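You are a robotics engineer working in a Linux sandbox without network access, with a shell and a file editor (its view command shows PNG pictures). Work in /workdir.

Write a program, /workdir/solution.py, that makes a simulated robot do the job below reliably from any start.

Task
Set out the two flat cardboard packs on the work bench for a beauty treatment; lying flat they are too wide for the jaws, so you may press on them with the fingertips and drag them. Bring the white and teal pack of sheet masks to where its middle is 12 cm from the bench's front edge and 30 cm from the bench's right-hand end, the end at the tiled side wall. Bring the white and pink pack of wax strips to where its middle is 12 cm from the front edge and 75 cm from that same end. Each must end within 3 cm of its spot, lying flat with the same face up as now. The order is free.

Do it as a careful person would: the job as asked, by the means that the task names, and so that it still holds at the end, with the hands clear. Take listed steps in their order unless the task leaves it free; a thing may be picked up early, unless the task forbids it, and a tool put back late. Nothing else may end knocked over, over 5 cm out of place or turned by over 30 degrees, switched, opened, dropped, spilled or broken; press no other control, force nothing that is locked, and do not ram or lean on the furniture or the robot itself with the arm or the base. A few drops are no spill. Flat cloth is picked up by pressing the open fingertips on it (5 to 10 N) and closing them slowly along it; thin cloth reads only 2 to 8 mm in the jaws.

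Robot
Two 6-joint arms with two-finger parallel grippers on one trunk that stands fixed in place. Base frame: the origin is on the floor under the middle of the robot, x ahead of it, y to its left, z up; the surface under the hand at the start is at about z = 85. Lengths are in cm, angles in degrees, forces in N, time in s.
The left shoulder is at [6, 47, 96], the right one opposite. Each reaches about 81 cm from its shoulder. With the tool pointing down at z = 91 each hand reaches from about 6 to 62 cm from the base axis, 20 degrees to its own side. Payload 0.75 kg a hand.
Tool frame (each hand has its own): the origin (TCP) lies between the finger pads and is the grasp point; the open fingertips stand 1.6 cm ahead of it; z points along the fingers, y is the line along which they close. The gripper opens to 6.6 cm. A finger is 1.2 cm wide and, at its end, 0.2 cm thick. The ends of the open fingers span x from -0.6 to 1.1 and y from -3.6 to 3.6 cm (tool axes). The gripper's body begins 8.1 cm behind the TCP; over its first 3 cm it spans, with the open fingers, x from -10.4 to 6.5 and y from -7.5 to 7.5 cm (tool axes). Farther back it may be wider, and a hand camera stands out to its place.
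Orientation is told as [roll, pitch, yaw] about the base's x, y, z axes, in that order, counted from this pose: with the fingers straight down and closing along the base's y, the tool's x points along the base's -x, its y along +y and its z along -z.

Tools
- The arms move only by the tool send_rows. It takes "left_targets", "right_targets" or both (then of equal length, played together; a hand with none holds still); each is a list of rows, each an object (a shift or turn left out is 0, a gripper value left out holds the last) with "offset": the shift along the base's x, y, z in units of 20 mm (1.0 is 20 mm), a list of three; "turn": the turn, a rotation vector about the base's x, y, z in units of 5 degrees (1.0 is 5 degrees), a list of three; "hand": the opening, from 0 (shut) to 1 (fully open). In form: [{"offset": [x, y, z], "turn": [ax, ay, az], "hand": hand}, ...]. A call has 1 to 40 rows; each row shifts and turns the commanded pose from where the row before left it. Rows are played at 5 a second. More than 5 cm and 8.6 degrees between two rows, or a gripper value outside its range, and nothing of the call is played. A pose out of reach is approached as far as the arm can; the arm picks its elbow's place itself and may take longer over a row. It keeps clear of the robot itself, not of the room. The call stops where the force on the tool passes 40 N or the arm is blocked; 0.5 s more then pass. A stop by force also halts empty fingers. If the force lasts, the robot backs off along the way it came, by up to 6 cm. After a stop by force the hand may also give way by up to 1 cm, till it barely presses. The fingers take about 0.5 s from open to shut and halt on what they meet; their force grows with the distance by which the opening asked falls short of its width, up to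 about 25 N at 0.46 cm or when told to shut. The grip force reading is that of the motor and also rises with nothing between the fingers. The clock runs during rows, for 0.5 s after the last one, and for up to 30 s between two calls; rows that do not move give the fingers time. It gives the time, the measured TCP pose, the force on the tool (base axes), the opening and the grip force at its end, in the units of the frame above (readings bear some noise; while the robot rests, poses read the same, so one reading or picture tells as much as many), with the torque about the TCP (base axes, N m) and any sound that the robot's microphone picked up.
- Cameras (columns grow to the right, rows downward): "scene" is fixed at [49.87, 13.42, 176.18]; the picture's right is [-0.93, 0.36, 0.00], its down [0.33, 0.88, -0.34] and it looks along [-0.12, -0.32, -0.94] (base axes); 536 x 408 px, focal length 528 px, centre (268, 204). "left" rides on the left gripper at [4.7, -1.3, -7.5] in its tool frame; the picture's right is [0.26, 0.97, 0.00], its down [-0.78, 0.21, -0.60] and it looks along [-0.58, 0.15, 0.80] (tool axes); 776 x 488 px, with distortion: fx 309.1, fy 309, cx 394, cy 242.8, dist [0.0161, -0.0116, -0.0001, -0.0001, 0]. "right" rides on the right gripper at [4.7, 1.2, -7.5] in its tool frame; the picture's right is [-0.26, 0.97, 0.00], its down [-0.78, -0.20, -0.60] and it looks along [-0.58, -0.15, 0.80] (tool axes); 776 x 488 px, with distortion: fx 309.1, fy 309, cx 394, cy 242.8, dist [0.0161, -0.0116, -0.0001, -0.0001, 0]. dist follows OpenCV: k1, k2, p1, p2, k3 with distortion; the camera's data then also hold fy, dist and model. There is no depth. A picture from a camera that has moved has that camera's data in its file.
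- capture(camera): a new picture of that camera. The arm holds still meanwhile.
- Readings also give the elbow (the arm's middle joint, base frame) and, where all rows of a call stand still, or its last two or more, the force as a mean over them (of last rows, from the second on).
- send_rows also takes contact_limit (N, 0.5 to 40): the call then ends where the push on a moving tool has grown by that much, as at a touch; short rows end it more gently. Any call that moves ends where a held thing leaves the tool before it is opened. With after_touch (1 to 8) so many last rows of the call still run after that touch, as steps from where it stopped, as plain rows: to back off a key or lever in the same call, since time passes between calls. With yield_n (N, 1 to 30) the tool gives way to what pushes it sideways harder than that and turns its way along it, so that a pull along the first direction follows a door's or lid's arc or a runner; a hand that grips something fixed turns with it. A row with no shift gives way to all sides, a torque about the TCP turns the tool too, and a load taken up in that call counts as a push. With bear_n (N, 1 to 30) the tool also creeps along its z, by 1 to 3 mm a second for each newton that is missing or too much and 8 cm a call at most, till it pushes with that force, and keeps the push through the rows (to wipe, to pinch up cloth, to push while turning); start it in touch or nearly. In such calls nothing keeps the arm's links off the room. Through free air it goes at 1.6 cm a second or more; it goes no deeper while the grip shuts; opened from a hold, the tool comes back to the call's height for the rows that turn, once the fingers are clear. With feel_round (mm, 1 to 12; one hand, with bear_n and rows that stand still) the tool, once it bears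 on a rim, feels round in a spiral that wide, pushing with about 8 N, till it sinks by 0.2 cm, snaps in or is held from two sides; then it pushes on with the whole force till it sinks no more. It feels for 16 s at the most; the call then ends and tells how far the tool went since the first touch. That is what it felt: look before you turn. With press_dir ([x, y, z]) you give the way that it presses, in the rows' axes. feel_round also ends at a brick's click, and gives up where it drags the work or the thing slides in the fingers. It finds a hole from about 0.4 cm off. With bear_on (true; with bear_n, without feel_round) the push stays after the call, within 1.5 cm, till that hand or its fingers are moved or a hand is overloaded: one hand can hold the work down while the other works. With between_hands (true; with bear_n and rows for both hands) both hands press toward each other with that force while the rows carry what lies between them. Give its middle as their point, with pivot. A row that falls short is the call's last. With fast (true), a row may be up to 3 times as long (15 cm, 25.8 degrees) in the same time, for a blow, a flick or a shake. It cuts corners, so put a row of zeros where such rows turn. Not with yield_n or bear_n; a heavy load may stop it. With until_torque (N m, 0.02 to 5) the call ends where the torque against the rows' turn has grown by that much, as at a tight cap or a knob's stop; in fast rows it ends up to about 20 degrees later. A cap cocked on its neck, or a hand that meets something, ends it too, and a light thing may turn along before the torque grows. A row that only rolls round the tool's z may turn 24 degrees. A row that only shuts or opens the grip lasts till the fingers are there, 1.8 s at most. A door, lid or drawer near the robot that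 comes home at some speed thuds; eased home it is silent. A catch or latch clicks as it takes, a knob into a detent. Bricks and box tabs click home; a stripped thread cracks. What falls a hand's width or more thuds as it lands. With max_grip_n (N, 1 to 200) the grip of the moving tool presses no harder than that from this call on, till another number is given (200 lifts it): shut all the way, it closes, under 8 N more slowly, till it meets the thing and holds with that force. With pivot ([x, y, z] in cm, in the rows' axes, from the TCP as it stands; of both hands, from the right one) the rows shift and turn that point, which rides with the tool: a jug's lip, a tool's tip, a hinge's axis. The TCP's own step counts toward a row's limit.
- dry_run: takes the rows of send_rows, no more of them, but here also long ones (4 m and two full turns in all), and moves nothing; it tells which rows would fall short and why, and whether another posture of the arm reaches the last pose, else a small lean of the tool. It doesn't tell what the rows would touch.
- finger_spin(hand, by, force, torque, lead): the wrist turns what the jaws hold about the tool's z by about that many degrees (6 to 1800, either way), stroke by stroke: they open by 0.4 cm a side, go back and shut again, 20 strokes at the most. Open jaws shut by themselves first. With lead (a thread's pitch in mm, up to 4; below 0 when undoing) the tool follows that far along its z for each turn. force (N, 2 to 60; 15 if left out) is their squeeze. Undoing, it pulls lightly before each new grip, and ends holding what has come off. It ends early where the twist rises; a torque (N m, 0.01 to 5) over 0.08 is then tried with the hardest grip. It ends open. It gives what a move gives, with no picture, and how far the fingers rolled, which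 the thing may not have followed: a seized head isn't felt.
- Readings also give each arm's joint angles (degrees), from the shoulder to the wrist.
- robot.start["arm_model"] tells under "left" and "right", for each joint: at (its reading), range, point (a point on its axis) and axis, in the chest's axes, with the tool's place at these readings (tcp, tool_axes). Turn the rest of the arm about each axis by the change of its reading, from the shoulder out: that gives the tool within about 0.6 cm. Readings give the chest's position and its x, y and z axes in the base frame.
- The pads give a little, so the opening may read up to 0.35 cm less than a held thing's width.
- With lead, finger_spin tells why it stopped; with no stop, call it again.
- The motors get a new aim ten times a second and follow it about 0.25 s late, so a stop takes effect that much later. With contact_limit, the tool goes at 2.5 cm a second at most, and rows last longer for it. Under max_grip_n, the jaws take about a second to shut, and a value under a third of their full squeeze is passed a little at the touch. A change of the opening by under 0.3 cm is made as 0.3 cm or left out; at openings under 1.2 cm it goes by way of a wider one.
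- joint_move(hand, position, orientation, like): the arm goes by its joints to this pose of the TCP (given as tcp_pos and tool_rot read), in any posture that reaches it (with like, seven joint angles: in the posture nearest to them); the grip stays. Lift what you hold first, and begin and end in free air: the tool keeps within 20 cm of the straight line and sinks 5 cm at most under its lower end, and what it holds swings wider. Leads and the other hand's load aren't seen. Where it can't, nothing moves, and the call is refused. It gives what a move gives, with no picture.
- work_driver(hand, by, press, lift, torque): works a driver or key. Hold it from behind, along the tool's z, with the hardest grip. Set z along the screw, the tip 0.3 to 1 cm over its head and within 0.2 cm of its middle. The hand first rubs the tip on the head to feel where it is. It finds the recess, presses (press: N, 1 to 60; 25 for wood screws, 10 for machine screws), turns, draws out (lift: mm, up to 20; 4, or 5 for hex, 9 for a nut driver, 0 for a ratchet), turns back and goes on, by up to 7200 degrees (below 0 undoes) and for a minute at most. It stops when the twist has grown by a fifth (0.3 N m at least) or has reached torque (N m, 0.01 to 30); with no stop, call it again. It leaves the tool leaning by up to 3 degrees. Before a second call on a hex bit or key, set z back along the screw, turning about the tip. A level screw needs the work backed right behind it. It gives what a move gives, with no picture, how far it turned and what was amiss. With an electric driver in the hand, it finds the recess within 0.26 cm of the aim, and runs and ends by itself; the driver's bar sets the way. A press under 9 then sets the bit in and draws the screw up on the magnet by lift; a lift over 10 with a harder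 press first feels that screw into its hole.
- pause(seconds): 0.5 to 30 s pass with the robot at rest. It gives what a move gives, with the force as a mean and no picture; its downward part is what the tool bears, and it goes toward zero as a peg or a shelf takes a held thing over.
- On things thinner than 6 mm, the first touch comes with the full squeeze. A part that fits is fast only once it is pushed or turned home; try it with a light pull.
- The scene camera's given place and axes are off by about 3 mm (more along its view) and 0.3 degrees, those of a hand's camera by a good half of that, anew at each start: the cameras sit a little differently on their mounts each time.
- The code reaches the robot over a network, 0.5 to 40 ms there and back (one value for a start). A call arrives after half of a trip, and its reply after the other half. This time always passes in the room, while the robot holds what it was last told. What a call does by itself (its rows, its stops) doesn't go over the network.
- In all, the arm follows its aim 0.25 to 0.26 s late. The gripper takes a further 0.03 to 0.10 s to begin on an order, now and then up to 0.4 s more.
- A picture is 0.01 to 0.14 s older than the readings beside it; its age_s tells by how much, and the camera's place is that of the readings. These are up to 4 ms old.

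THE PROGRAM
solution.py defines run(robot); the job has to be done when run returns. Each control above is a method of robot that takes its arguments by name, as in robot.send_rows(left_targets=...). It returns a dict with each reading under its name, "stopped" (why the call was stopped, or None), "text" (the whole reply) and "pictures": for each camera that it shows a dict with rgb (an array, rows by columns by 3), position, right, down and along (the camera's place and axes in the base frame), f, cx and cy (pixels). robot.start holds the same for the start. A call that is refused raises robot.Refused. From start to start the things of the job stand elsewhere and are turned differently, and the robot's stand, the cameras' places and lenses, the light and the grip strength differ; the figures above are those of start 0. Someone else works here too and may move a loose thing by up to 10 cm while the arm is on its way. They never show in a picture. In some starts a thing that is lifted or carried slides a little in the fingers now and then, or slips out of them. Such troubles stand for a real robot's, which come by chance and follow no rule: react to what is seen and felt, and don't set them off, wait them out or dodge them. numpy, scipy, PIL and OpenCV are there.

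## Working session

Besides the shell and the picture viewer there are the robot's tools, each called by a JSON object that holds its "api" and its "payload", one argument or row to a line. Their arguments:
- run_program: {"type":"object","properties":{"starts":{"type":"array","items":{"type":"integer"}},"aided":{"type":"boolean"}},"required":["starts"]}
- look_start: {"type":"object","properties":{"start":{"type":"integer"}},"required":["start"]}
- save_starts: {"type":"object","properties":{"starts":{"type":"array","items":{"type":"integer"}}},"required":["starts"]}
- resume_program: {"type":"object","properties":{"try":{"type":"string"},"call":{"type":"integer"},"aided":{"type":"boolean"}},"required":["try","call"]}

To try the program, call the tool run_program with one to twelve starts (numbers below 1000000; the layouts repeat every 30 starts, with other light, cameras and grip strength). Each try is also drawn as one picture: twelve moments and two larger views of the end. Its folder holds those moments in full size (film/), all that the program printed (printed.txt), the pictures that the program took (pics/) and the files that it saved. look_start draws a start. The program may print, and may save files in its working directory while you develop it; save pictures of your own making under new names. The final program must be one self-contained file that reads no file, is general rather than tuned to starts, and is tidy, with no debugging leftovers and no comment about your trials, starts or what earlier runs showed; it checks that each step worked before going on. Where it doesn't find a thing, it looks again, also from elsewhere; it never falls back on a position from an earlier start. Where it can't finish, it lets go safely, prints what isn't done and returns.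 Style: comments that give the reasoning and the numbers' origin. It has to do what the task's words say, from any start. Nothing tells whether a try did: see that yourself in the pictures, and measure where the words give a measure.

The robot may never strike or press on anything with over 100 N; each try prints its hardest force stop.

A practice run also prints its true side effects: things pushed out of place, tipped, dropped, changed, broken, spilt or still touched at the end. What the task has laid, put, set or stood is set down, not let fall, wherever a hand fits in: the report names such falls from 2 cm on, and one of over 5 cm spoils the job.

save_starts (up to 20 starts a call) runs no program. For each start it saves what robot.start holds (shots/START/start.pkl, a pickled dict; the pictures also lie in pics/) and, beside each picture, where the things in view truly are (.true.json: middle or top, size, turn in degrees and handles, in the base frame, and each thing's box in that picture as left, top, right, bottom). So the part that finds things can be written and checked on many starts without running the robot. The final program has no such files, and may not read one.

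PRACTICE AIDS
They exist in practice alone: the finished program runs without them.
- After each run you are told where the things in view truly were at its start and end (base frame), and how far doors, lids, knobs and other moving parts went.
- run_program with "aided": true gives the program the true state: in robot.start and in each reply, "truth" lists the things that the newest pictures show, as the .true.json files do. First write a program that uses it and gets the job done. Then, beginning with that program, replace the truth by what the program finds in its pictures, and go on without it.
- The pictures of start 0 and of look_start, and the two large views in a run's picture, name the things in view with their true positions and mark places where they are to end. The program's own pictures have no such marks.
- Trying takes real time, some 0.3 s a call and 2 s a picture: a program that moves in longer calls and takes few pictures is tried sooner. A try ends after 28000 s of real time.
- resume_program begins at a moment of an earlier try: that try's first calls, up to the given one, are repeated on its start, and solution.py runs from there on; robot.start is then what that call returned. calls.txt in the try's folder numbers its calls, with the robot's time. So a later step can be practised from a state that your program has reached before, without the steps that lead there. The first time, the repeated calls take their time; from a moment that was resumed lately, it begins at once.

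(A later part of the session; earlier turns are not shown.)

```bash
cd /workdir && sed -n 400,800p solution.py
```

```text
        return self.corner + from_front * self.inward + from_end * self.left

    def measures(self, xy):
        """Distances from the front edge and from the right-hand end."""
        return (xy - self.corner) @ self.inward, (xy - self.corner) @ self.left

    def spot(self, pack):
        return self.point(FROM_FRONT, pack.from_end)


# ------------------------------------------------------------------------- choosing a way

MAP_CELL = 0.5
MAP = grid_of(np.arange(WORK_LOW[0], WORK_HIGH[0], MAP_CELL),
              np.arange(WORK_LOW[1], WORK_HIGH[1], MAP_CELL))


def clutter_map(view, bench, places):
    """Where other things lie on the bench: what is clearly coloured, or darker than a shadow.
    A pack's own shadow shows up to 2.5 cm round it."""
    log, seen = view.sample_bench(MAP, places, 2.5)
    seen &= bench.measures(MAP)[0] > 1.0
    log = against_bench(log, seen)
    return seen & ((np.ptp(log, axis=2) > 0.3) | (log.mean(axis=2) < -1.1))


def ways(pack, place, target, blocked, bench):
    """Ways for the pack's middle as (cost, points), cheapest first: straight, round one corner,
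    or along a lane. The cost is the length, plus the area of things swept over on the way."""
    steps = np.arange(-22, 23) * MAP_CELL  # covers half a pack's diagonal
    outline = footprint(pack, place, place.xy + grid_of(steps, steps), 0.5).astype(np.float32)
    overlap = cv2.filter2D(blocked.astype(np.float32), -1, outline) * MAP_CELL ** 2

    def cost(points):
        total = 0.0
            cells = (np.linspace(a, b, 30) - WORK_LOW) / MAP_CELL
            swept = ndimage.map_coordinates(overlap, cells.T, order=1, mode="nearest").mean()
            total += 1.0 + distance(a, b) * (1.0 + swept)
        return total

    first, last = bench.measures(place.xy)[1], bench.measures(target)[1]
    detours = [[]]
    for lane in np.arange(9.0, 28.0, 3.0):  # from 9 cm on, a pack lies wholly on the bench
        detours.append([bench.point(lane, first), bench.point(lane, last)])
        detours += [[bench.point(lane, along)] for along in np.linspace(first, last, 5)]
    routes = [[place.xy, *corners, target] for corners in detours]
    return sorted(((cost(route), route) for route in routes), key=lambda way: way[0])


# ------------------------------------------------------------------------------ the hands

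TOOL_DOWN = np.diag([-1.0, 1.0, -1.0])  # the tool's axes at orientation [0, 0, 0]
TIP = np.array([1.1, 0.0, 1.6])  # the fingertips' edge that is lowest when the tool leans out
LOOK = np.array([-4.0, 0.0, 12.6])  # a pack here in the tool frame shows whole between the fingers
SHUT, HALF, OPEN = 0.0, 0.5, 1.0  # half open, both fingertips fit well inside the narrower pack


def leaning(yaw, lean):
    """Fingers down and leaning toward the direction `yaw`, with both tips at one height."""
    return Rotation.from_euler("xyz", [0.0, -lean, yaw], degrees=True).as_matrix() @ TOOL_DOWN


class Hand:
    def __init__(self, robot, side):
        self.robot, self.side, self.reading = robot, side, robot.start
        self.sign = 1.0 if side == "left" else -1.0
        model = robot.start["arm_model"][side]
        shoulder, elbow, wrist = (np.array(model["point"][k]) for k in (1, 3, 5))
        self.shoulder = shoulder + robot.start["chest position"]
        self.span = distance(shoulder, elbow) + distance(elbow, wrist)
        self.tool_length = distance(wrist, model["tcp"])
        self.parked = False

    def pose(self):
        turn = Rotation.from_euler("xyz", self.reading[self.side + "_tool_rot"], degrees=True)
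        return np.array(self.reading[self.side + "_tcp_pos"]), turn.as_matrix() @ TOOL_DOWN

    def tip(self):
        position, axes = self.pose()
        return position + axes @ TIP

    def look(self):
        return View(self.robot.capture(camera=self.side)["pictures"][self.side], self.pose()[0])

    def stance(self, points):
        """Tool axes with which the fingertips reach all these points, or None.

        Leaning out adds reach. At least 10 degrees, more than the wrist's error, keeps one edge
        of the tips down; at most 35 keeps the camera 4 cm up. Near full stretch the arm holds
        a force badly, so 6 cm of its span are left unused if possible, and 2.5 cm always.
        """
        heading = np.mean(points, axis=0) - self.shoulder
        for lean in range(10, 36, 5):
            axes = leaning(np.degrees(np.arctan2(heading[1], heading[0])), lean)
            to_wrist = axes @ TIP + self.tool_length * axes[:, 2]
            spare = self.span - max(distance(point - to_wrist, self.shoulder) for point in points)
            if spare > 6.0:
                break
        return axes if spare > 2.5 else None

    def send(self, shifts, turns=None, opening=None, **options):
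        """Play rows given in cm and degrees (the robot's units are 2 cm and 5 degrees)."""
        turns = np.zeros_like(shifts) if turns is None else turns
        rows = [{"offset": (s / 2.0).tolist(), "turn": (t / 5.0).tolist()}
                for s, t in zip(shifts, turns)]
        if opening is not None:
            rows[0]["hand"] = opening
        self.parked = False
        self.reading = self.robot.send_rows(**{self.side + "_targets": rows}, **options)
        if self.reading["stopped"]:
            raise Trouble(f"the {self.side} arm stopped: {self.reading['stopped']}")

    def go(self, position, axes, opening=None, within=2.0):
        """Move the TCP in free air. The soft joints leave an error, which is then taken up."""
        for attempt in range(4):
            here, now = self.pose()
            shift = position - here
            turn = Rotation.from_matrix(axes @ now.T).as_rotvec(degrees=True)
            if attempt and np.linalg.norm(shift) < within and np.linalg.norm(turn) < 4.0:
                return
            # About 10 cm or 20 degrees a second, eased in and out, then two rows to settle.
            count = min(38, 3 + int(max(np.linalg.norm(shift) / 2.0, np.linalg.norm(turn) / 4.0)))
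            ease = np.sin(np.pi * (np.arange(count) + 0.5) / count)
            share = np.r_[ease / ease.sum(), 0.0, 0.0]
            self.send(np.outer(share, shift), np.outer(share, turn), opening)
        if distance(position, self.pose()[0]) > 2.0 * within:
            raise Trouble(f"the {self.side} hand does not get to {np.round(position)}")

    def press(self, force, shift=(0.0, 0.0)):
        """Bear straight down while moving along the bench at 5 cm a second, or standing."""
        count = max(4, int(np.ceil(np.linalg.norm(shift))))
        self.send(np.tile(at_height(shift, 0.0) / count, (count, 1)), bear_n=force,
                  press_dir=[0.0, 0.0, -1.0])

    def lift(self):
        """Rise straight till the tips are 2.5 cm over the thicker pack. After pressing, the
        first centimetres of the command only take the load off, so the height is read back."""
        for _ in range(5):
            missing = max(map(top_of, PACKS)) + 2.5 - self.tip()[2]
            if missing < 0:
                return
            self.send(np.tile(UP * (missing + 2.0) / 5, (5, 1)))
        raise Trouble(f"the {self.side} hand does not lift")

    def park(self):
        """High in front of its shoulder, clear of the bench and of the scene camera's view.
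        With the fingers shut, the right camera sees the bench's corner and the packs from here."""
        if not self.parked:
            self.lift()
            self.go(np.array([24.0, 43.0 * self.sign, 120.0]), leaning(0.0, 7.0), SHUT)
            self.parked = True

    def vantages(self):
        """Views from the parking place and then from other places over the front edge."""
        yield self.look()
        for x, y, z, lean in ((24.0, 35.0, 122.0, 0.0), (26.0, 28.0, 120.0, 15.0),
                              (28.0, 12.0, 116.0, 15.0)):
            self.go(np.array([x, y * self.sign, z]), leaning(0.0, lean), SHUT)
            yield self.look()


# -------------------------------------------------------------------------------- the job

# One drag: the hand, its tool axes, where it presses (in u, v) and the way of the pack's middle.
Stroke = namedtuple("Stroke", "pack hand axes grip route cost")


class Job:
    def __init__(self, robot):
        self.robot = robot
        self.left, self.right = Hand(robot, "left"), Hand(robot, "right")
        self.bench = Bench()
        self.places = {}  # sightings of the packs that have not been touched since
        self.hints = {}   # where each pack was last seen or left
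        self.clutter = None
        # Rubber tips grip card better than card grips the bench, so a light press carries it.
        self.force = dict.fromkeys(PACKS, 5.0)

    def survey(self):
        """Park both hands, then find the packs, the bench's edges and the other things."""
        self.places, front = {}, None
        self.left.park()
        self.right.park()
        for _ in range(3):
            scene = View(self.robot.capture(camera="scene")["pictures"]["scene"])
            found = {pack: find_pack(scene, pack) for pack in PACKS}
            self.places.update({pack: seen for pack, seen in found.items() if seen})
            front = front_edge(scene, self.places) if front is None else front
            if front is not None and len(self.places) == len(PACKS):
                break
        for pack in PACKS:
            if pack not in self.places:
                self.search(pack)
        self.hints.update({pack: seen.xy for pack, seen in self.places.items()})
        self.measure_bench(scene, front)
        self.clutter = clutter_map(scene, self.bench, self.places)

    def measure_bench(self, scene, front):
        """The bench's end may lie outside the scene camera's view, so the right hand's camera is
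        used. That one sees the front edge against the dark drawers, not against the beige floor,
        so it decides where the two disagree."""
        for view in self.right.vantages():
            if correct_pose(view, self.places, front):
                self.bench.measure(view, self.places, front)
            elif correct_pose(view, self.places, None):
                self.bench.measure(view, self.places, None)
            if self.bench.corners:
                break
        else:
            self.bench.measure(scene, self.places, front)
        self.right.park()
        if not self.bench.corners:
            raise Trouble("the bench's front edge and right-hand end were not both found")

    def search(self, pack):
        """Look for a pack with the hands' cameras: where it was left, then along the bench."""
        if pack in self.hints and self.inspect(pack, self.hints[pack]):
            return
        for hand in (self.right, self.left):
            seen = next(filter(None, (find_pack(view, pack) for view in hand.vantages())), None)
            hand.park()
            if seen and self.inspect(pack, seen.xy):
                return

    def inspect(self, pack, xy):
        """Measure a pack from close by, where the camera's tilt error matters little."""
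        hand, point = self.nearest(xy), at_height(xy, top_of(pack))
        axes = hand.stance([point])
        if axes is None:
            return False
        hand.go(point - axes @ LOOK, axes, OPEN)
        seen = find_pack(hand.look(), pack, xy)
        hand.park()
        if seen:
            self.places[pack] = seen
        return bool(seen)

    def nearest(self, xy):
        return min((self.left, self.right), key=lambda hand: distance(xy, hand.shoulder[:2]))

    def error(self, pack):
        return distance(self.places[pack].xy, self.bench.spot(pack))

    def plan(self, pack):
        """The next stroke for a pack, or None if no hand reaches it.

        The hand nearest the spot takes it there. If that one can't reach the pack, the other
        first brings it to the spots' line midway between the shoulders, which both reach.
        """
        place, spot = self.places[pack], self.bench.spot(pack)
        home = self.nearest(spot)
        other = self.left if home is self.right else self.right
        midway = spot - self.bench.left * spot[1] / self.bench.left[1]
        blocked = self.clutter.copy()
        for neighbour, where in self.places.items():
            if neighbour is not pack:
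                blocked |= footprint(neighbour, where, MAP, 0.0)
        options = [(hand, ways(pack, place, target, blocked, self.bench))
                   for hand, target in ((home, spot), (other, midway))]
        # Pressed in the middle, a pack hardly turns; nearer an end only where reach needs it.
        for grip in (np.array([u, 0.0]) for u in (0.0, -2.5, 2.5, -5.0, 5.0)):
            offset = turn2(place.yaw) @ grip
            if self.bench.measures(place.xy + offset)[0] < 3.5:
                continue  # a pack that overhangs the front edge would tip
            for hand, choices in options:
                for cost, route in choices:
                    axes = hand.stance(at_height(np.array(route) + offset, top_of(pack)))
                    if axes is not None and cost < choices[0][0] + 10.0:
                        detour = cost - distance(route[0], route[-1])
                        return Stroke(pack, hand, axes, grip, route, detour)
        return None

    def carry_out(self, stroke):
        """Get onto the pack and drag it. Someone may move it at any time, so it is checked
        from the looking pose, from just above, and under the fingers."""
        pack, hand, doubted = stroke.pack, stroke.hand, False
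        for _ in range(6):
            xy = self.places[pack].xy
            hand.lift()
            hand.go(at_height(xy, top_of(pack)) - stroke.axes @ LOOK, stroke.axes, OPEN)
            seen = find_pack(hand.look(), pack, xy)
            if seen is None:
                raise Trouble(f"the {pack.name} are no longer in front of the hand")
            if distance(seen.xy, xy) > 2.0:
                print(f"The {pack.name} lie elsewhere now; aiming anew.")
                self.places[pack] = seen
                stroke, doubted = self.plan(pack), False
                if stroke is None or stroke.hand is not hand:
                    return
            # If a close check failed but the pack has not moved, that check is what is at fault.
            elif self.land(stroke, seen, check=not doubted):
                self.drag(stroke, seen, check=not doubted)
                return
            else:
                doubted = True

    def land(self, stroke, seen, check):
        """Set the fingertips down on the pack, and tell whether they rest on it."""
        pack, hand = stroke.pack, stroke.hand
        top = top_of(pack)
        touch = at_height(seen.xy + turn2(seen.yaw) @ stroke.grip, top) - stroke.axes @ TIP
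        hand.go(touch + 3.0 * UP, stroke.axes, HALF, within=0.8)
        if check and not confirm_pack(hand.look(), pack, seen.xy, seen.yaw):
            return False
        # The force reading is mostly joint friction, so the touch is told by the height: the
        # tips stop sinking. At 1.6 cm a second they sink little over 1 cm a call, and so stop
        # short of the bench if the pack is gone.
        hand.go(touch + 1.2 * UP, stroke.axes, within=0.8)
        for _ in range(6):
            before = hand.tip()[2]
            hand.press(self.force[pack])
            height = hand.tip()[2]
            if height < top - 1.2:
                return False
            if before - height < 0.15 and height < top + 1.0:
                return not check or bool(confirm_pack(hand.look(), pack, seen.xy, seen.yaw))
        return False

    def drag(self, stroke, seen, check):
        """Drag in legs of up to 6 cm, checking after each that the pack has come along and the
        tips have not sunk off it. If it slipped, the next stroke presses harder."""
        pack, hand = stroke.pack, stroke.hand
        xy, yaw = seen.xy, seen.yaw
        del self.places[pack]
        for a, b in zip(stroke.route, stroke.route[1:]):
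            legs = int(np.ceil(distance(a, b) / 6.0))
            for _ in range(legs):
                before = hand.tip()
                hand.press(self.force[pack], (b - a) / legs)
                moved = hand.tip() - before
                self.hints[pack] = xy = xy + moved[:2]
                under = confirm_pack(hand.look(), pack, xy, yaw) if check else seen._replace(xy=xy)
                if under is None or moved[2] < -1.0:
                    self.force[pack] = min(self.force[pack] + 2.5, 10.0)
                    raise Trouble(f"the {pack.name} did not stay under the fingers")
                xy, yaw = under.xy, under.yaw

    def work(self):
        """Survey and stroke in turn. A pack needs one stroke, or two with a change of hands;
        twelve leave room for corrections and mishaps."""
        for strokes_left in range(12, -1, -1):
            try:
                self.survey()
                plans = [self.plan(pack) for pack in self.places if self.error(pack) > AIMED]
                if not any(plans) or not strokes_left:
                    return
                # The order is free: the pack with the clearer way goes first.
                self.carry_out(min(filter(None, plans), key=lambda plan: round(plan.cost / 5.0)))
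            except (Trouble, self.robot.Refused) as trouble:
                print(f"A step failed: {trouble}.")

    def let_go(self):
        for hand in (self.left, self.right):
            try:
                hand.park()
            except (Trouble, self.robot.Refused) as trouble:
                print(f"Could not park: {trouble}.")

    def report(self):
        for pack in PACKS:
            if pack in self.places and self.bench.corners:
                from_front, from_end = self.bench.measures(self.places[pack].xy)
                verdict = "Done" if self.error(pack) < ALLOWED else "NOT done"
                print(f"{verdict}: the {pack.name} lie {from_front:.1f} cm from the front edge "
                      f"and {from_end:.1f} cm from the right-hand end.")
            else:
                print(f"NOT done: the {pack.name} could not be measured.")


def run(robot):
    job = Job(robot)
    job.work()
    job.let_go()
    job.report()
```

{"api": "run_program", "payload": {
  "starts": [1020,1021,1022,1023,1024,1025,1026,1027,1028,1029],
  "aided": false
}}

```text
start 1020: the program ran to its end; ended at 70 s after 43 calls; force stops 0; side effects: none; picture: runs/017_start1020/film.png
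truly, at the start (base frame, cm): sheet masks box middle [48.9, -17.9, 86.7], turned -90.0 degrees; work bench front top [42.8, 35.0, 85.0], turned -90.0 degrees; wax strips box middle [47.4, -2.0, 86.5], turned -90.0 degrees; rinsing cup middle [63.0, -38.0, 90.0], turned -90.0 degrees; make-up brush middle [61.8, -7.6, 85.8], turned -174.0 degrees; measuring jug middle [71.0, -25.0, 92.2], turned 110.0 degrees; make-up brush middle [65.3, -7.6, 85.8], turned -174.0 degrees; soap end middle [64.0, 5.6, 85.7], turned -40.0 degrees; yellow glass cloth middle [62.0, 22.8, 86.1], its own corners [[56.1, 29.6, 85.3], [55.6, 28.6, 85.8], [54.1, 27.8, 86.0], [56.3, 29.6, 86.8]], 29% lying open; top far right bench drawer middle [47.5, -38.5, 69.2], slid to 0.0 (shut 0.0, open 38.0)
truly, at the end (base frame, cm): sheet masks box middle [40.8, -32.2, 86.7], turned -89.0 degrees; work bench front top [42.8, 35.0, 85.0], turned -90.0 degrees; wax strips box middle [40.5, 12.6, 86.5], turned -90.0 degrees
truly, parts that move: top far right bench drawer slides from 0 (shut) to 380 (open) mm: 0 at the start, 0 to 0 on the way, 0 at the end; make-up brush cleaner start button slides from 0 (shut) to 4 (open) mm: -0 at the start, -0 to -0 on the way, -0 at the end; second far right bench drawer slides from 0 (shut) to 380 (open) mm: 0 at the start, 0 to 0 on the way, 0 at the end; battery tester test button slides from 0 (shut) to 4 (open) mm: -0 at the start, -0 to -0 on the way, -0 at the end
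Done: the sheet masks lie 11.9 cm from the front edge and 30.7 cm from the right-hand end.
Done: the wax strips lie 11.7 cm from the front edge and 75.4 cm from the right-hand end.

start 1021: the program ran to its end; ended at 72 s after 44 calls; force stops 0; side effects: none; picture: runs/017_start1021/film.png
truly, at the start (base frame, cm): sheet masks box middle [45.3, -18.0, 86.7], turned -90.0 degrees; wax strips box middle [47.9, -4.6, 86.5], turned -90.0 degrees; soap end middle [69.0, 5.6, 85.7], turned -40.0 degrees; yellow glass cloth middle [67.0, 22.8, 86.1], its own corners [[61.1, 29.6, 85.3], [60.6, 28.5, 85.8], [59.1, 27.7, 86.0], [61.3, 29.6, 86.8]], 29% lying open; make-up brush middle [66.8, -7.6, 85.8], turned -174.0 degrees; soap end middle [73.0, 6.8, 85.7], turned -65.0 degrees; make-up brush middle [70.3, -7.6, 85.8], turned -174.0 degrees
truly, at the end (base frame, cm): sheet masks box middle [45.7, -31.9, 86.7], turned -92.0 degrees; wax strips box middle [45.2, 12.5, 86.5], turned -92.0 degrees
truly, parts that move: top far right bench drawer slides from 0 (shut) to 380 (open) mm: 0 at the start, 0 to 0 on the way, 0 at the end; make-up brush cleaner start button slides from 0 (shut) to 4 (open) mm: -0 at the start, -0 to -0 on the way, -0 at the end; second far right bench drawer slides from 0 (shut) to 380 (open) mm: 0 at the start, 0 to 0 on the way, 0 at the end; battery tester test button slides from 0 (shut) to 4 (open) mm: -0 at the start, -0 to -0 on the way, -0 at the end
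Done: the sheet masks lie 12.0 cm from the front edge and 30.7 cm from the right-hand end.
Done: the wax strips lie 11.4 cm from the front edge and 75.1 cm from the right-hand end.

start 1022: the program ran to its end; ended at 76 s after 46 calls; force stops 0; side effects: none; picture: runs/017_start1022/film.png
truly, at the start (base frame, cm): sheet masks box middle [42.7, -21.3, 86.7], turned -90.0 degrees; work bench front top [42.8, 35.0, 85.0], turned -90.0 degrees; wax strips box middle [45.1, 0.4, 86.5], turned -90.0 degrees; soap end middle [64.0, 5.6, 85.7], turned -40.0 degrees; make-up brush middle [61.8, -7.6, 85.8], turned -174.0 degrees; yellow glass cloth middle [62.0, 22.8, 86.1], its own corners [[56.1, 29.6, 85.3], [55.6, 28.6, 85.8], [54.1, 27.8, 86.0], [56.3, 29.6, 86.8]], 29% lying open; soap end middle [68.0, 6.8, 85.7], turned -65.0 degrees; make-up brush middle [65.3, -7.6, 85.8], turned -174.0 degrees; soap end middle [72.0, 8.0, 85.7], turned -90.0 degrees; dosing cup middle [58.8, 39.0, 87.8], turned -90.0 degrees
truly, at the end (base frame, cm): sheet masks box middle [40.1, -32.4, 86.7], turned -91.0 degrees; work bench front top [42.8, 35.0, 85.0], turned -90.0 degrees; wax strips box middle [40.4, 12.2, 86.5], turned -90.0 degrees
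truly, parts that move: top far right bench drawer slides from 0 (shut) to 380 (open) mm: 0 at the start, 0 to 0 on the way, 0 at the end; make-up brush cleaner start button slides from 0 (shut) to 4 (open) mm: -0 at the start, -0 to -0 on the way, -0 at the end; battery tester test button slides from 0 (shut) to 4 (open) mm: -0 at the start, -0 to -0 on the way, -0 at the end
The sheet masks lie elsewhere now; aiming anew.
Done: the sheet masks lie 11.3 cm from the front edge and 30.4 cm from the right-hand end.
Done: the wax strips lie 11.7 cm from the front edge and 75.2 cm from the right-hand end.

start 1023: the program ran to its end; ended at 102 s after 64 calls; force stops 0; side effects: none; picture: runs/017_start1023/film.png
truly, at the start (base frame, cm): sheet masks box middle [37.3, -17.9, 86.7], turned -90.0 degrees; work bench front top [42.8, 35.0, 85.0], turned -90.0 degrees; wax strips box middle [42.1, 0.2, 86.5], turned -90.0 degrees; soap end middle [64.0, 5.6, 85.7], turned -40.0 degrees; make-up brush middle [61.8, -7.6, 85.8], turned -174.0 degrees; rinsing cup middle [63.0, -38.0, 90.0], turned -90.0 degrees; yellow glass cloth middle [62.0, 22.8, 86.1], its own corners [[56.1, 29.6, 85.3], [55.6, 28.5, 85.8], [54.1, 27.7, 86.0], [56.3, 29.6, 86.8]], 29% lying open; soap end middle [68.0, 6.8, 85.7], turned -65.0 degrees; make-up brush middle [65.3, -7.6, 85.8], turned -174.0 degrees; measuring jug middle [71.0, -25.0, 92.2], turned 110.0 degrees; soap end middle [72.0, 8.0, 85.7], turned -90.0 degrees; top far right bench drawer middle [47.5, -38.5, 69.2], slid to 0.0 (shut 0.0, open 38.0); dosing cup middle [58.8, 39.0, 87.8], turned -90.0 degrees; cleaning sponge middle [63.0, -54.0, 86.6]
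truly, at the end (base frame, cm): sheet masks box middle [40.3, -32.2, 86.7], turned -91.0 degrees; work bench front top [42.8, 35.0, 85.0], turned -90.0 degrees; wax strips box middle [40.3, 12.2, 86.5], turned -91.0 degrees
truly, parts that move: top far right bench drawer slides from 0 (shut) to 380 (open) mm: 0 at the start, 0 to 0 on the way, 0 at the end; make-up brush cleaner start button slides from 0 (shut) to 4 (open) mm: -0 at the start, -0 to -0 on the way, -0 at the end
The sheet masks lie elsewhere now; aiming anew.
Done: the sheet masks lie 11.6 cm from the front edge and 30.5 cm from the right-hand end.
Done: the wax strips lie 11.6 cm from the front edge and 75.1 cm from the right-hand end.

start 1024: the program ran to its end; ended at 113 s after 70 calls; force stops 0; side effects: none; picture: runs/017_start1024/film.png
truly, at the start (base frame, cm): sheet masks box middle [52.6, -23.9, 86.7], turned -90.0 degrees; work bench front top [47.8, 35.0, 85.0], turned -90.0 degrees; wax strips box middle [54.1, -2.9, 86.5], turned -90.0 degrees; soap end middle [69.0, 5.6, 85.7], turned -40.0 degrees; make-up brush middle [66.8, -7.6, 85.8], turned -174.0 degrees; yellow glass cloth middle [67.0, 22.8, 86.1], its own corners [[61.1, 29.6, 85.3], [60.6, 28.5, 85.8], [59.1, 27.7, 86.0], [61.3, 29.6, 86.8]], 29% lying open; make-up brush middle [70.3, -7.6, 85.8], turned -174.0 degrees; soap end middle [73.0, 6.8, 85.7], turned -65.0 degrees
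truly, at the end (base frame, cm): sheet masks box middle [46.1, -33.0, 86.7], turned -87.0 degrees; work bench front top [47.8, 35.0, 85.0], turned -90.0 degrees; wax strips box middle [45.4, 12.1, 86.5], turned -89.0 degrees
truly, parts that move: top far right bench drawer slides from 0 (shut) to 380 (open) mm: 0 at the start, 0 to 0 on the way, 0 at the end; make-up brush cleaner start button slides from 0 (shut) to 4 (open) mm: -0 at the start, -0 to -0 on the way, -0 at the end; second far right bench drawer slides from 0 (shut) to 380 (open) mm: 0 at the start, 0 to 0 on the way, 0 at the end
The sheet masks lie elsewhere now; aiming anew.
Done: the sheet masks lie 12.3 cm from the front edge and 30.0 cm from the right-hand end.
Done: the wax strips lie 11.7 cm from the front edge and 75.1 cm from the right-hand end.

start 1025: the program ran to its end; ended at 76 s after 44 calls; force stops 0; side effects: none; picture: runs/017_start1025/film.png
truly, at the start (base frame, cm): sheet masks box middle [53.6, -23.8, 86.7], turned -90.0 degrees; work bench front top [47.8, 35.0, 85.0], turned -90.0 degrees; wax strips box middle [41.3, 2.7, 86.5], turned -90.0 degrees; rinsing cup middle [68.0, -38.0, 90.0], turned -90.0 degrees; make-up brush middle [66.8, -7.6, 85.8], turned -174.0 degrees; make-up brush middle [70.3, -7.6, 85.8], turned -174.0 degrees; measuring jug middle [76.0, -25.0, 92.2], turned 110.0 degrees; top far right bench drawer middle [52.5, -38.5, 69.2], slid to 0.0 (shut 0.0, open 38.0)
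truly, at the end (base frame, cm): sheet masks box middle [45.6, -32.3, 86.7], turned -92.0 degrees; work bench front top [47.8, 35.0, 85.0], turned -90.0 degrees; wax strips box middle [45.2, 12.1, 86.5], turned -90.0 degrees
truly, parts that move: top far right bench drawer slides from 0 (shut) to 380 (open) mm: 0 at the start, 0 to 0 on the way, 0 at the end; water can tap turns from 0 (shut) to 90 (open) degrees: 0 at the start, 0 to 0 on the way, 0 at the end; make-up brush cleaner start button slides from 0 (shut) to 4 (open) mm: -0 at the start, -0 to -0 on the way, -0 at the end; second far right bench drawer slides from 0 (shut) to 380 (open) mm: 0 at the start, 0 to 0 on the way, 0 at the end
Done: the sheet masks lie 11.9 cm from the front edge and 30.5 cm from the right-hand end.
Done: the wax strips lie 11.6 cm from the front edge and 75.2 cm from the right-hand end.

start 1026: the program ran to its end; ended at 99 s after 59 calls; force stops 0; side effects: none; picture: runs/017_start1026/film.png
truly, at the start (base frame, cm): sheet masks box middle [37.8, -23.6, 86.7], turned -90.0 degrees; wax strips box middle [50.4, -7.1, 86.5], turned -90.0 degrees; rinsing cup middle [63.0, -38.0, 90.0], turned -90.0 degrees; make-up brush middle [61.8, -7.6, 85.8], turned -174.0 degrees; soap end middle [64.0, 5.6, 85.7], turned -40.0 degrees; measuring jug middle [71.0, -25.0, 92.2], turned 110.0 degrees; make-up brush middle [65.3, -7.6, 85.8], turned -174.0 degrees; yellow glass cloth middle [62.0, 22.8, 86.1], its own corners [[56.1, 29.6, 85.3], [55.6, 28.6, 85.8], [54.1, 27.8, 86.0], [56.3, 29.6, 86.8]], 29% lying open; soap end middle [68.0, 6.8, 85.7], turned -65.0 degrees; top far right bench drawer middle [47.5, -38.5, 69.2], slid to 0.0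 (shut 0.0, open 38.0)
truly, at the end (base frame, cm): sheet masks box middle [40.7, -33.3, 86.7], turned -89.0 degrees; wax strips box middle [40.4, 11.7, 86.5], turned -90.0 degrees
truly, parts that move: top far right bench drawer slides from 0 (shut) to 380 (open) mm: 0 at the start, 0 to 0 on the way, 0 at the end; second far right bench drawer slides from 0 (shut) to 380 (open) mm: 0 at the start, 0 to 0 on the way, 0 at the end; make-up brush cleaner start button slides from 0 (shut) to 4 (open) mm: -0 at the start, -0 to -0 on the way, -0 at the end
Done: the sheet masks lie 11.8 cm from the front edge and 30.2 cm from the right-hand end.
Done: the wax strips lie 11.6 cm from the front edge and 75.0 cm from the right-hand end.

start 1027: the program ran to its end; ended at 81 s after 50 calls; force stops 0; side effects: none; picture: runs/017_start1027/film.png
truly, at the start (base frame, cm): sheet masks box middle [44.0, -22.4, 86.7], turned -90.0 degrees; work bench front top [47.8, 30.0, 85.0], turned -90.0 degrees; wax strips box middle [40.7, -9.8, 86.5], turned -90.0 degrees; soap end middle [69.0, 0.6, 85.7], turned -40.0 degrees; make-up brush middle [66.8, -12.6, 85.8], turned -174.0 degrees
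truly, at the end (base frame, cm): sheet masks box middle [45.5, -37.8, 86.7], turned -90.0 degrees; work bench front top [47.8, 30.0, 85.0], turned -90.0 degrees; wax strips box middle [45.6, 7.1, 86.5], turned -91.0 degrees
truly, parts that move: top far right bench drawer slides from 0 (shut) to 380 (open) mm: 0 at the start, 0 to 0 on the way, 0 at the end; make-up brush cleaner start button slides from 0 (shut) to 4 (open) mm: -0 at the start, -0 to -0 on the way, -0 at the end; second far right bench drawer slides from 0 (shut) to 380 (open) mm: 0 at the start, 0 to 0 on the way, 0 at the end
The sheet masks lie elsewhere now; aiming anew.
Done: the sheet masks lie 11.7 cm from the front edge and 30.0 cm from the right-hand end.
Done: the wax strips lie 11.8 cm from the front edge and 74.9 cm from the right-hand end.

start 1028: the program ran to its end; ended at 71 s after 44 calls; force stops 0; side effects: none; picture: runs/017_start1028/film.png
truly, at the start (base frame, cm): sheet masks box middle [50.5, -16.8, 86.7], turned -90.0 degrees; work bench front top [42.8, 35.0, 85.0], turned -90.0 degrees; wax strips box middle [48.3, 6.1, 86.5], turned -90.0 degrees; make-up brush middle [61.8, -7.6, 85.8], turned -174.0 degrees; soap end middle [64.0, 5.6, 85.7], turned -40.0 degrees; yellow glass cloth middle [62.0, 22.8, 86.1], its own corners [[56.1, 29.6, 85.3], [55.6, 28.6, 85.8], [54.1, 27.8, 86.0], [56.3, 29.6, 86.8]], 29% lying open; rinsing cup middle [63.0, -38.0, 90.0], turned -90.0 degrees; make-up brush middle [65.3, -7.6, 85.8], turned -174.0 degrees
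truly, at the end (base frame, cm): sheet masks box middle [40.7, -32.2, 86.7], turned -92.0 degrees; work bench front top [42.8, 35.0, 85.0], turned -90.0 degrees; wax strips box middle [40.7, 13.0, 86.5], turned -89.0 degrees
truly, parts that move: top far right bench drawer slides from 0 (shut) to 380 (open) mm: 0 at the start, 0 to 0 on the way, 0 at the end; make-up brush cleaner start button slides from 0 (shut) to 4 (open) mm: -0 at the start, -0 to -0 on the way, -0 at the end; second far right bench drawer slides from 0 (shut) to 380 (open) mm: 0 at the start, 0 to 0 on the way, 0 at the end; battery tester test button slides from 0 (shut) to 4 (open) mm: -0 at the start, -0 to -0 on the way, -0 at the end; battery tester contact flap turns from 0 (shut) to 100 (open) degrees: 100 at the start, 100 to 100 on the way, 100 at the end
Done: the sheet masks lie 12.0 cm from the front edge and 30.3 cm from the right-hand end.
Done: the wax strips lie 11.9 cm from the front edge and 75.4 cm from the right-hand end.

start 1029: the program ran to its end; ended at 72 s after 45 calls; force stops 0; side effects: none; picture: runs/017_start1029/film.png
truly, at the start (base frame, cm): sheet masks box middle [34.4, -18.7, 86.7], turned -90.0 degrees; work bench front top [42.8, 35.0, 85.0], turned -90.0 degrees; wax strips box middle [49.6, -5.0, 86.5], turned -90.0 degrees; soap end middle [64.0, 5.6, 85.7], turned -40.0 degrees; yellow glass cloth middle [62.0, 22.8, 86.1], its own corners [[56.1, 29.6, 85.3], [55.6, 28.5, 85.8], [54.1, 27.7, 86.0], [56.3, 29.6, 86.8]], 29% lying open; make-up brush middle [61.8, -7.6, 85.8], turned -174.0 degrees; soap end middle [68.0, 6.8, 85.7], turned -65.0 degrees; make-up brush middle [65.3, -7.6, 85.8], turned -174.0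 degrees; soap end middle [72.0, 8.0, 85.7], turned -90.0 degrees; dosing cup middle [58.8, 39.0, 87.8], turned -90.0 degrees
truly, at the end (base frame, cm): sheet masks box middle [40.3, -32.2, 86.7], turned -91.0 degrees; wax strips box middle [40.5, 12.4, 86.5], turned -89.0 degrees
truly, parts that move: top far right bench drawer slides from 0 (shut) to 380 (open) mm: 0 at the start, 0 to 0 on the way, 0 at the end; make-up brush cleaner start button slides from 0 (shut) to 4 (open) mm: -0 at the start, -0 to -0 on the way, -0 at the end; battery tester test button slides from 0 (shut) to 4 (open) mm: -0 at the start, -0 to -0 on the way, -0 at the end
Done: the sheet masks lie 11.6 cm from the front edge and 30.6 cm from the right-hand end.
Done: the wax strips lie 11.8 cm from the front edge and 75.4 cm from the right-hand end.
```

View /workdir/runs/017_start1024/film.png

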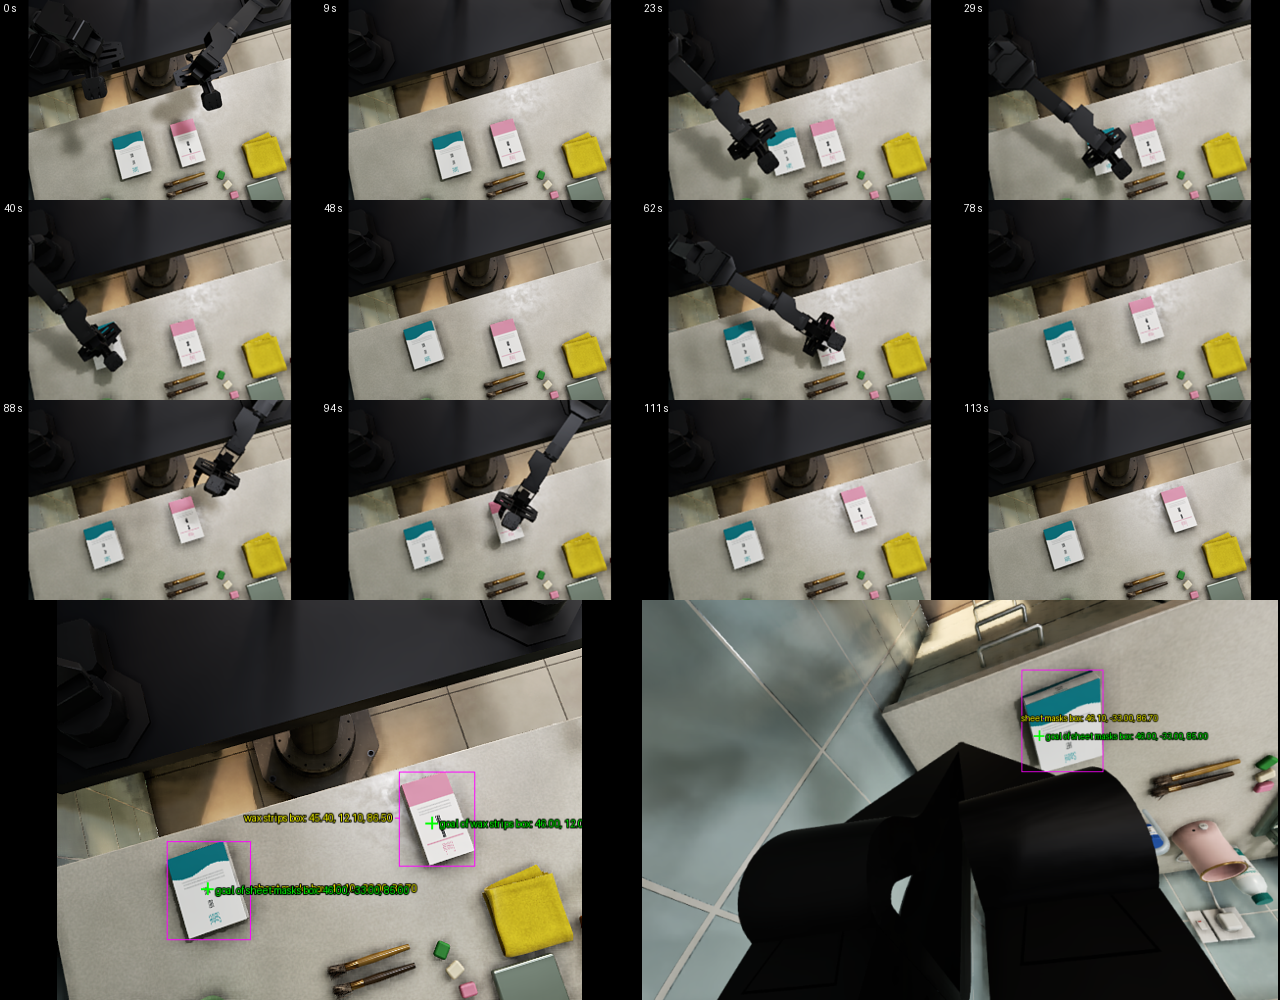

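```bash
cd /workdir && ls runs/017_start1024 && cat runs/017_start1024/printed.txt && cat runs/017_start1024/calls.txt | cut -c1-150 | head -80
```

```text
calls.txt
film
film.png
pics
printed.txt
solution.py
The sheet masks lie elsewhere now; aiming anew.
Done: the sheet masks lie 12.3 cm from the front edge and 30.0 cm from the right-hand end.
Done: the wax strips lie 11.7 cm from the front edge and 75.1 cm from the right-hand end.
1 6.0 s send_rows
2 9.5 s send_rows
3 9.5 s capture
4 10.7 s capture
5 17.4 s send_rows
6 17.4 s capture
7 20.6 s send_rows
8 20.6 s capture
9 23.1 s send_rows
10 23.1 s capture
11 25.8 s send_rows
12 25.8 s capture
13 28.9 s send_rows
14 28.9 s capture
15 30.6 s send_rows
16 31.9 s send_rows
17 33.2 s send_rows
18 34.5 s send_rows
19 34.5 s capture
20 36.4 s send_rows
21 36.4 s capture
22 38.2 s send_rows
23 38.2 s capture
24 40.0 s send_rows
25 40.0 s capture
26 41.6 s send_rows
27 43.1 s send_rows
28 48.0 s send_rows
29 48.0 s capture
30 48.9 s capture
31 56.0 s send_rows
32 56.0 s capture
33 59.2 s send_rows
34 59.3 s capture
35 60.9 s send_rows
36 62.2 s send_rows
37 63.5 s send_rows
38 64.8 s send_rows
39 64.8 s capture
40 66.4 s send_rows
41 66.4 s capture
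42 68.0 s send_rows
43 68.0 s capture
44 69.7 s send_rows
45 71.2 s send_rows
46 77.9 s send_rows
47 79.6 s send_rows
48 79.6 s capture
49 80.7 s capture
50 87.8 s send_rows
51 87.8 s capture
52 91.0 s send_rows
53 91.0 s capture
54 92.6 s send_rows
55 93.9 s send_rows
56 95.2 s send_rows
57 96.5 s send_rows
58 96.6 s capture
59 98.2 s send_rows
60 98.2 s capture
61 99.8 s send_rows
62 99.8 s capture
63 101.5 s send_rows
64 101.5 s capture
65 103.1 s send_rows
66 104.6 s send_rows
67 110.5 s send_rows
68 112.2 s send_rows
69 112.3 s capture
70 113.3 s capture
```

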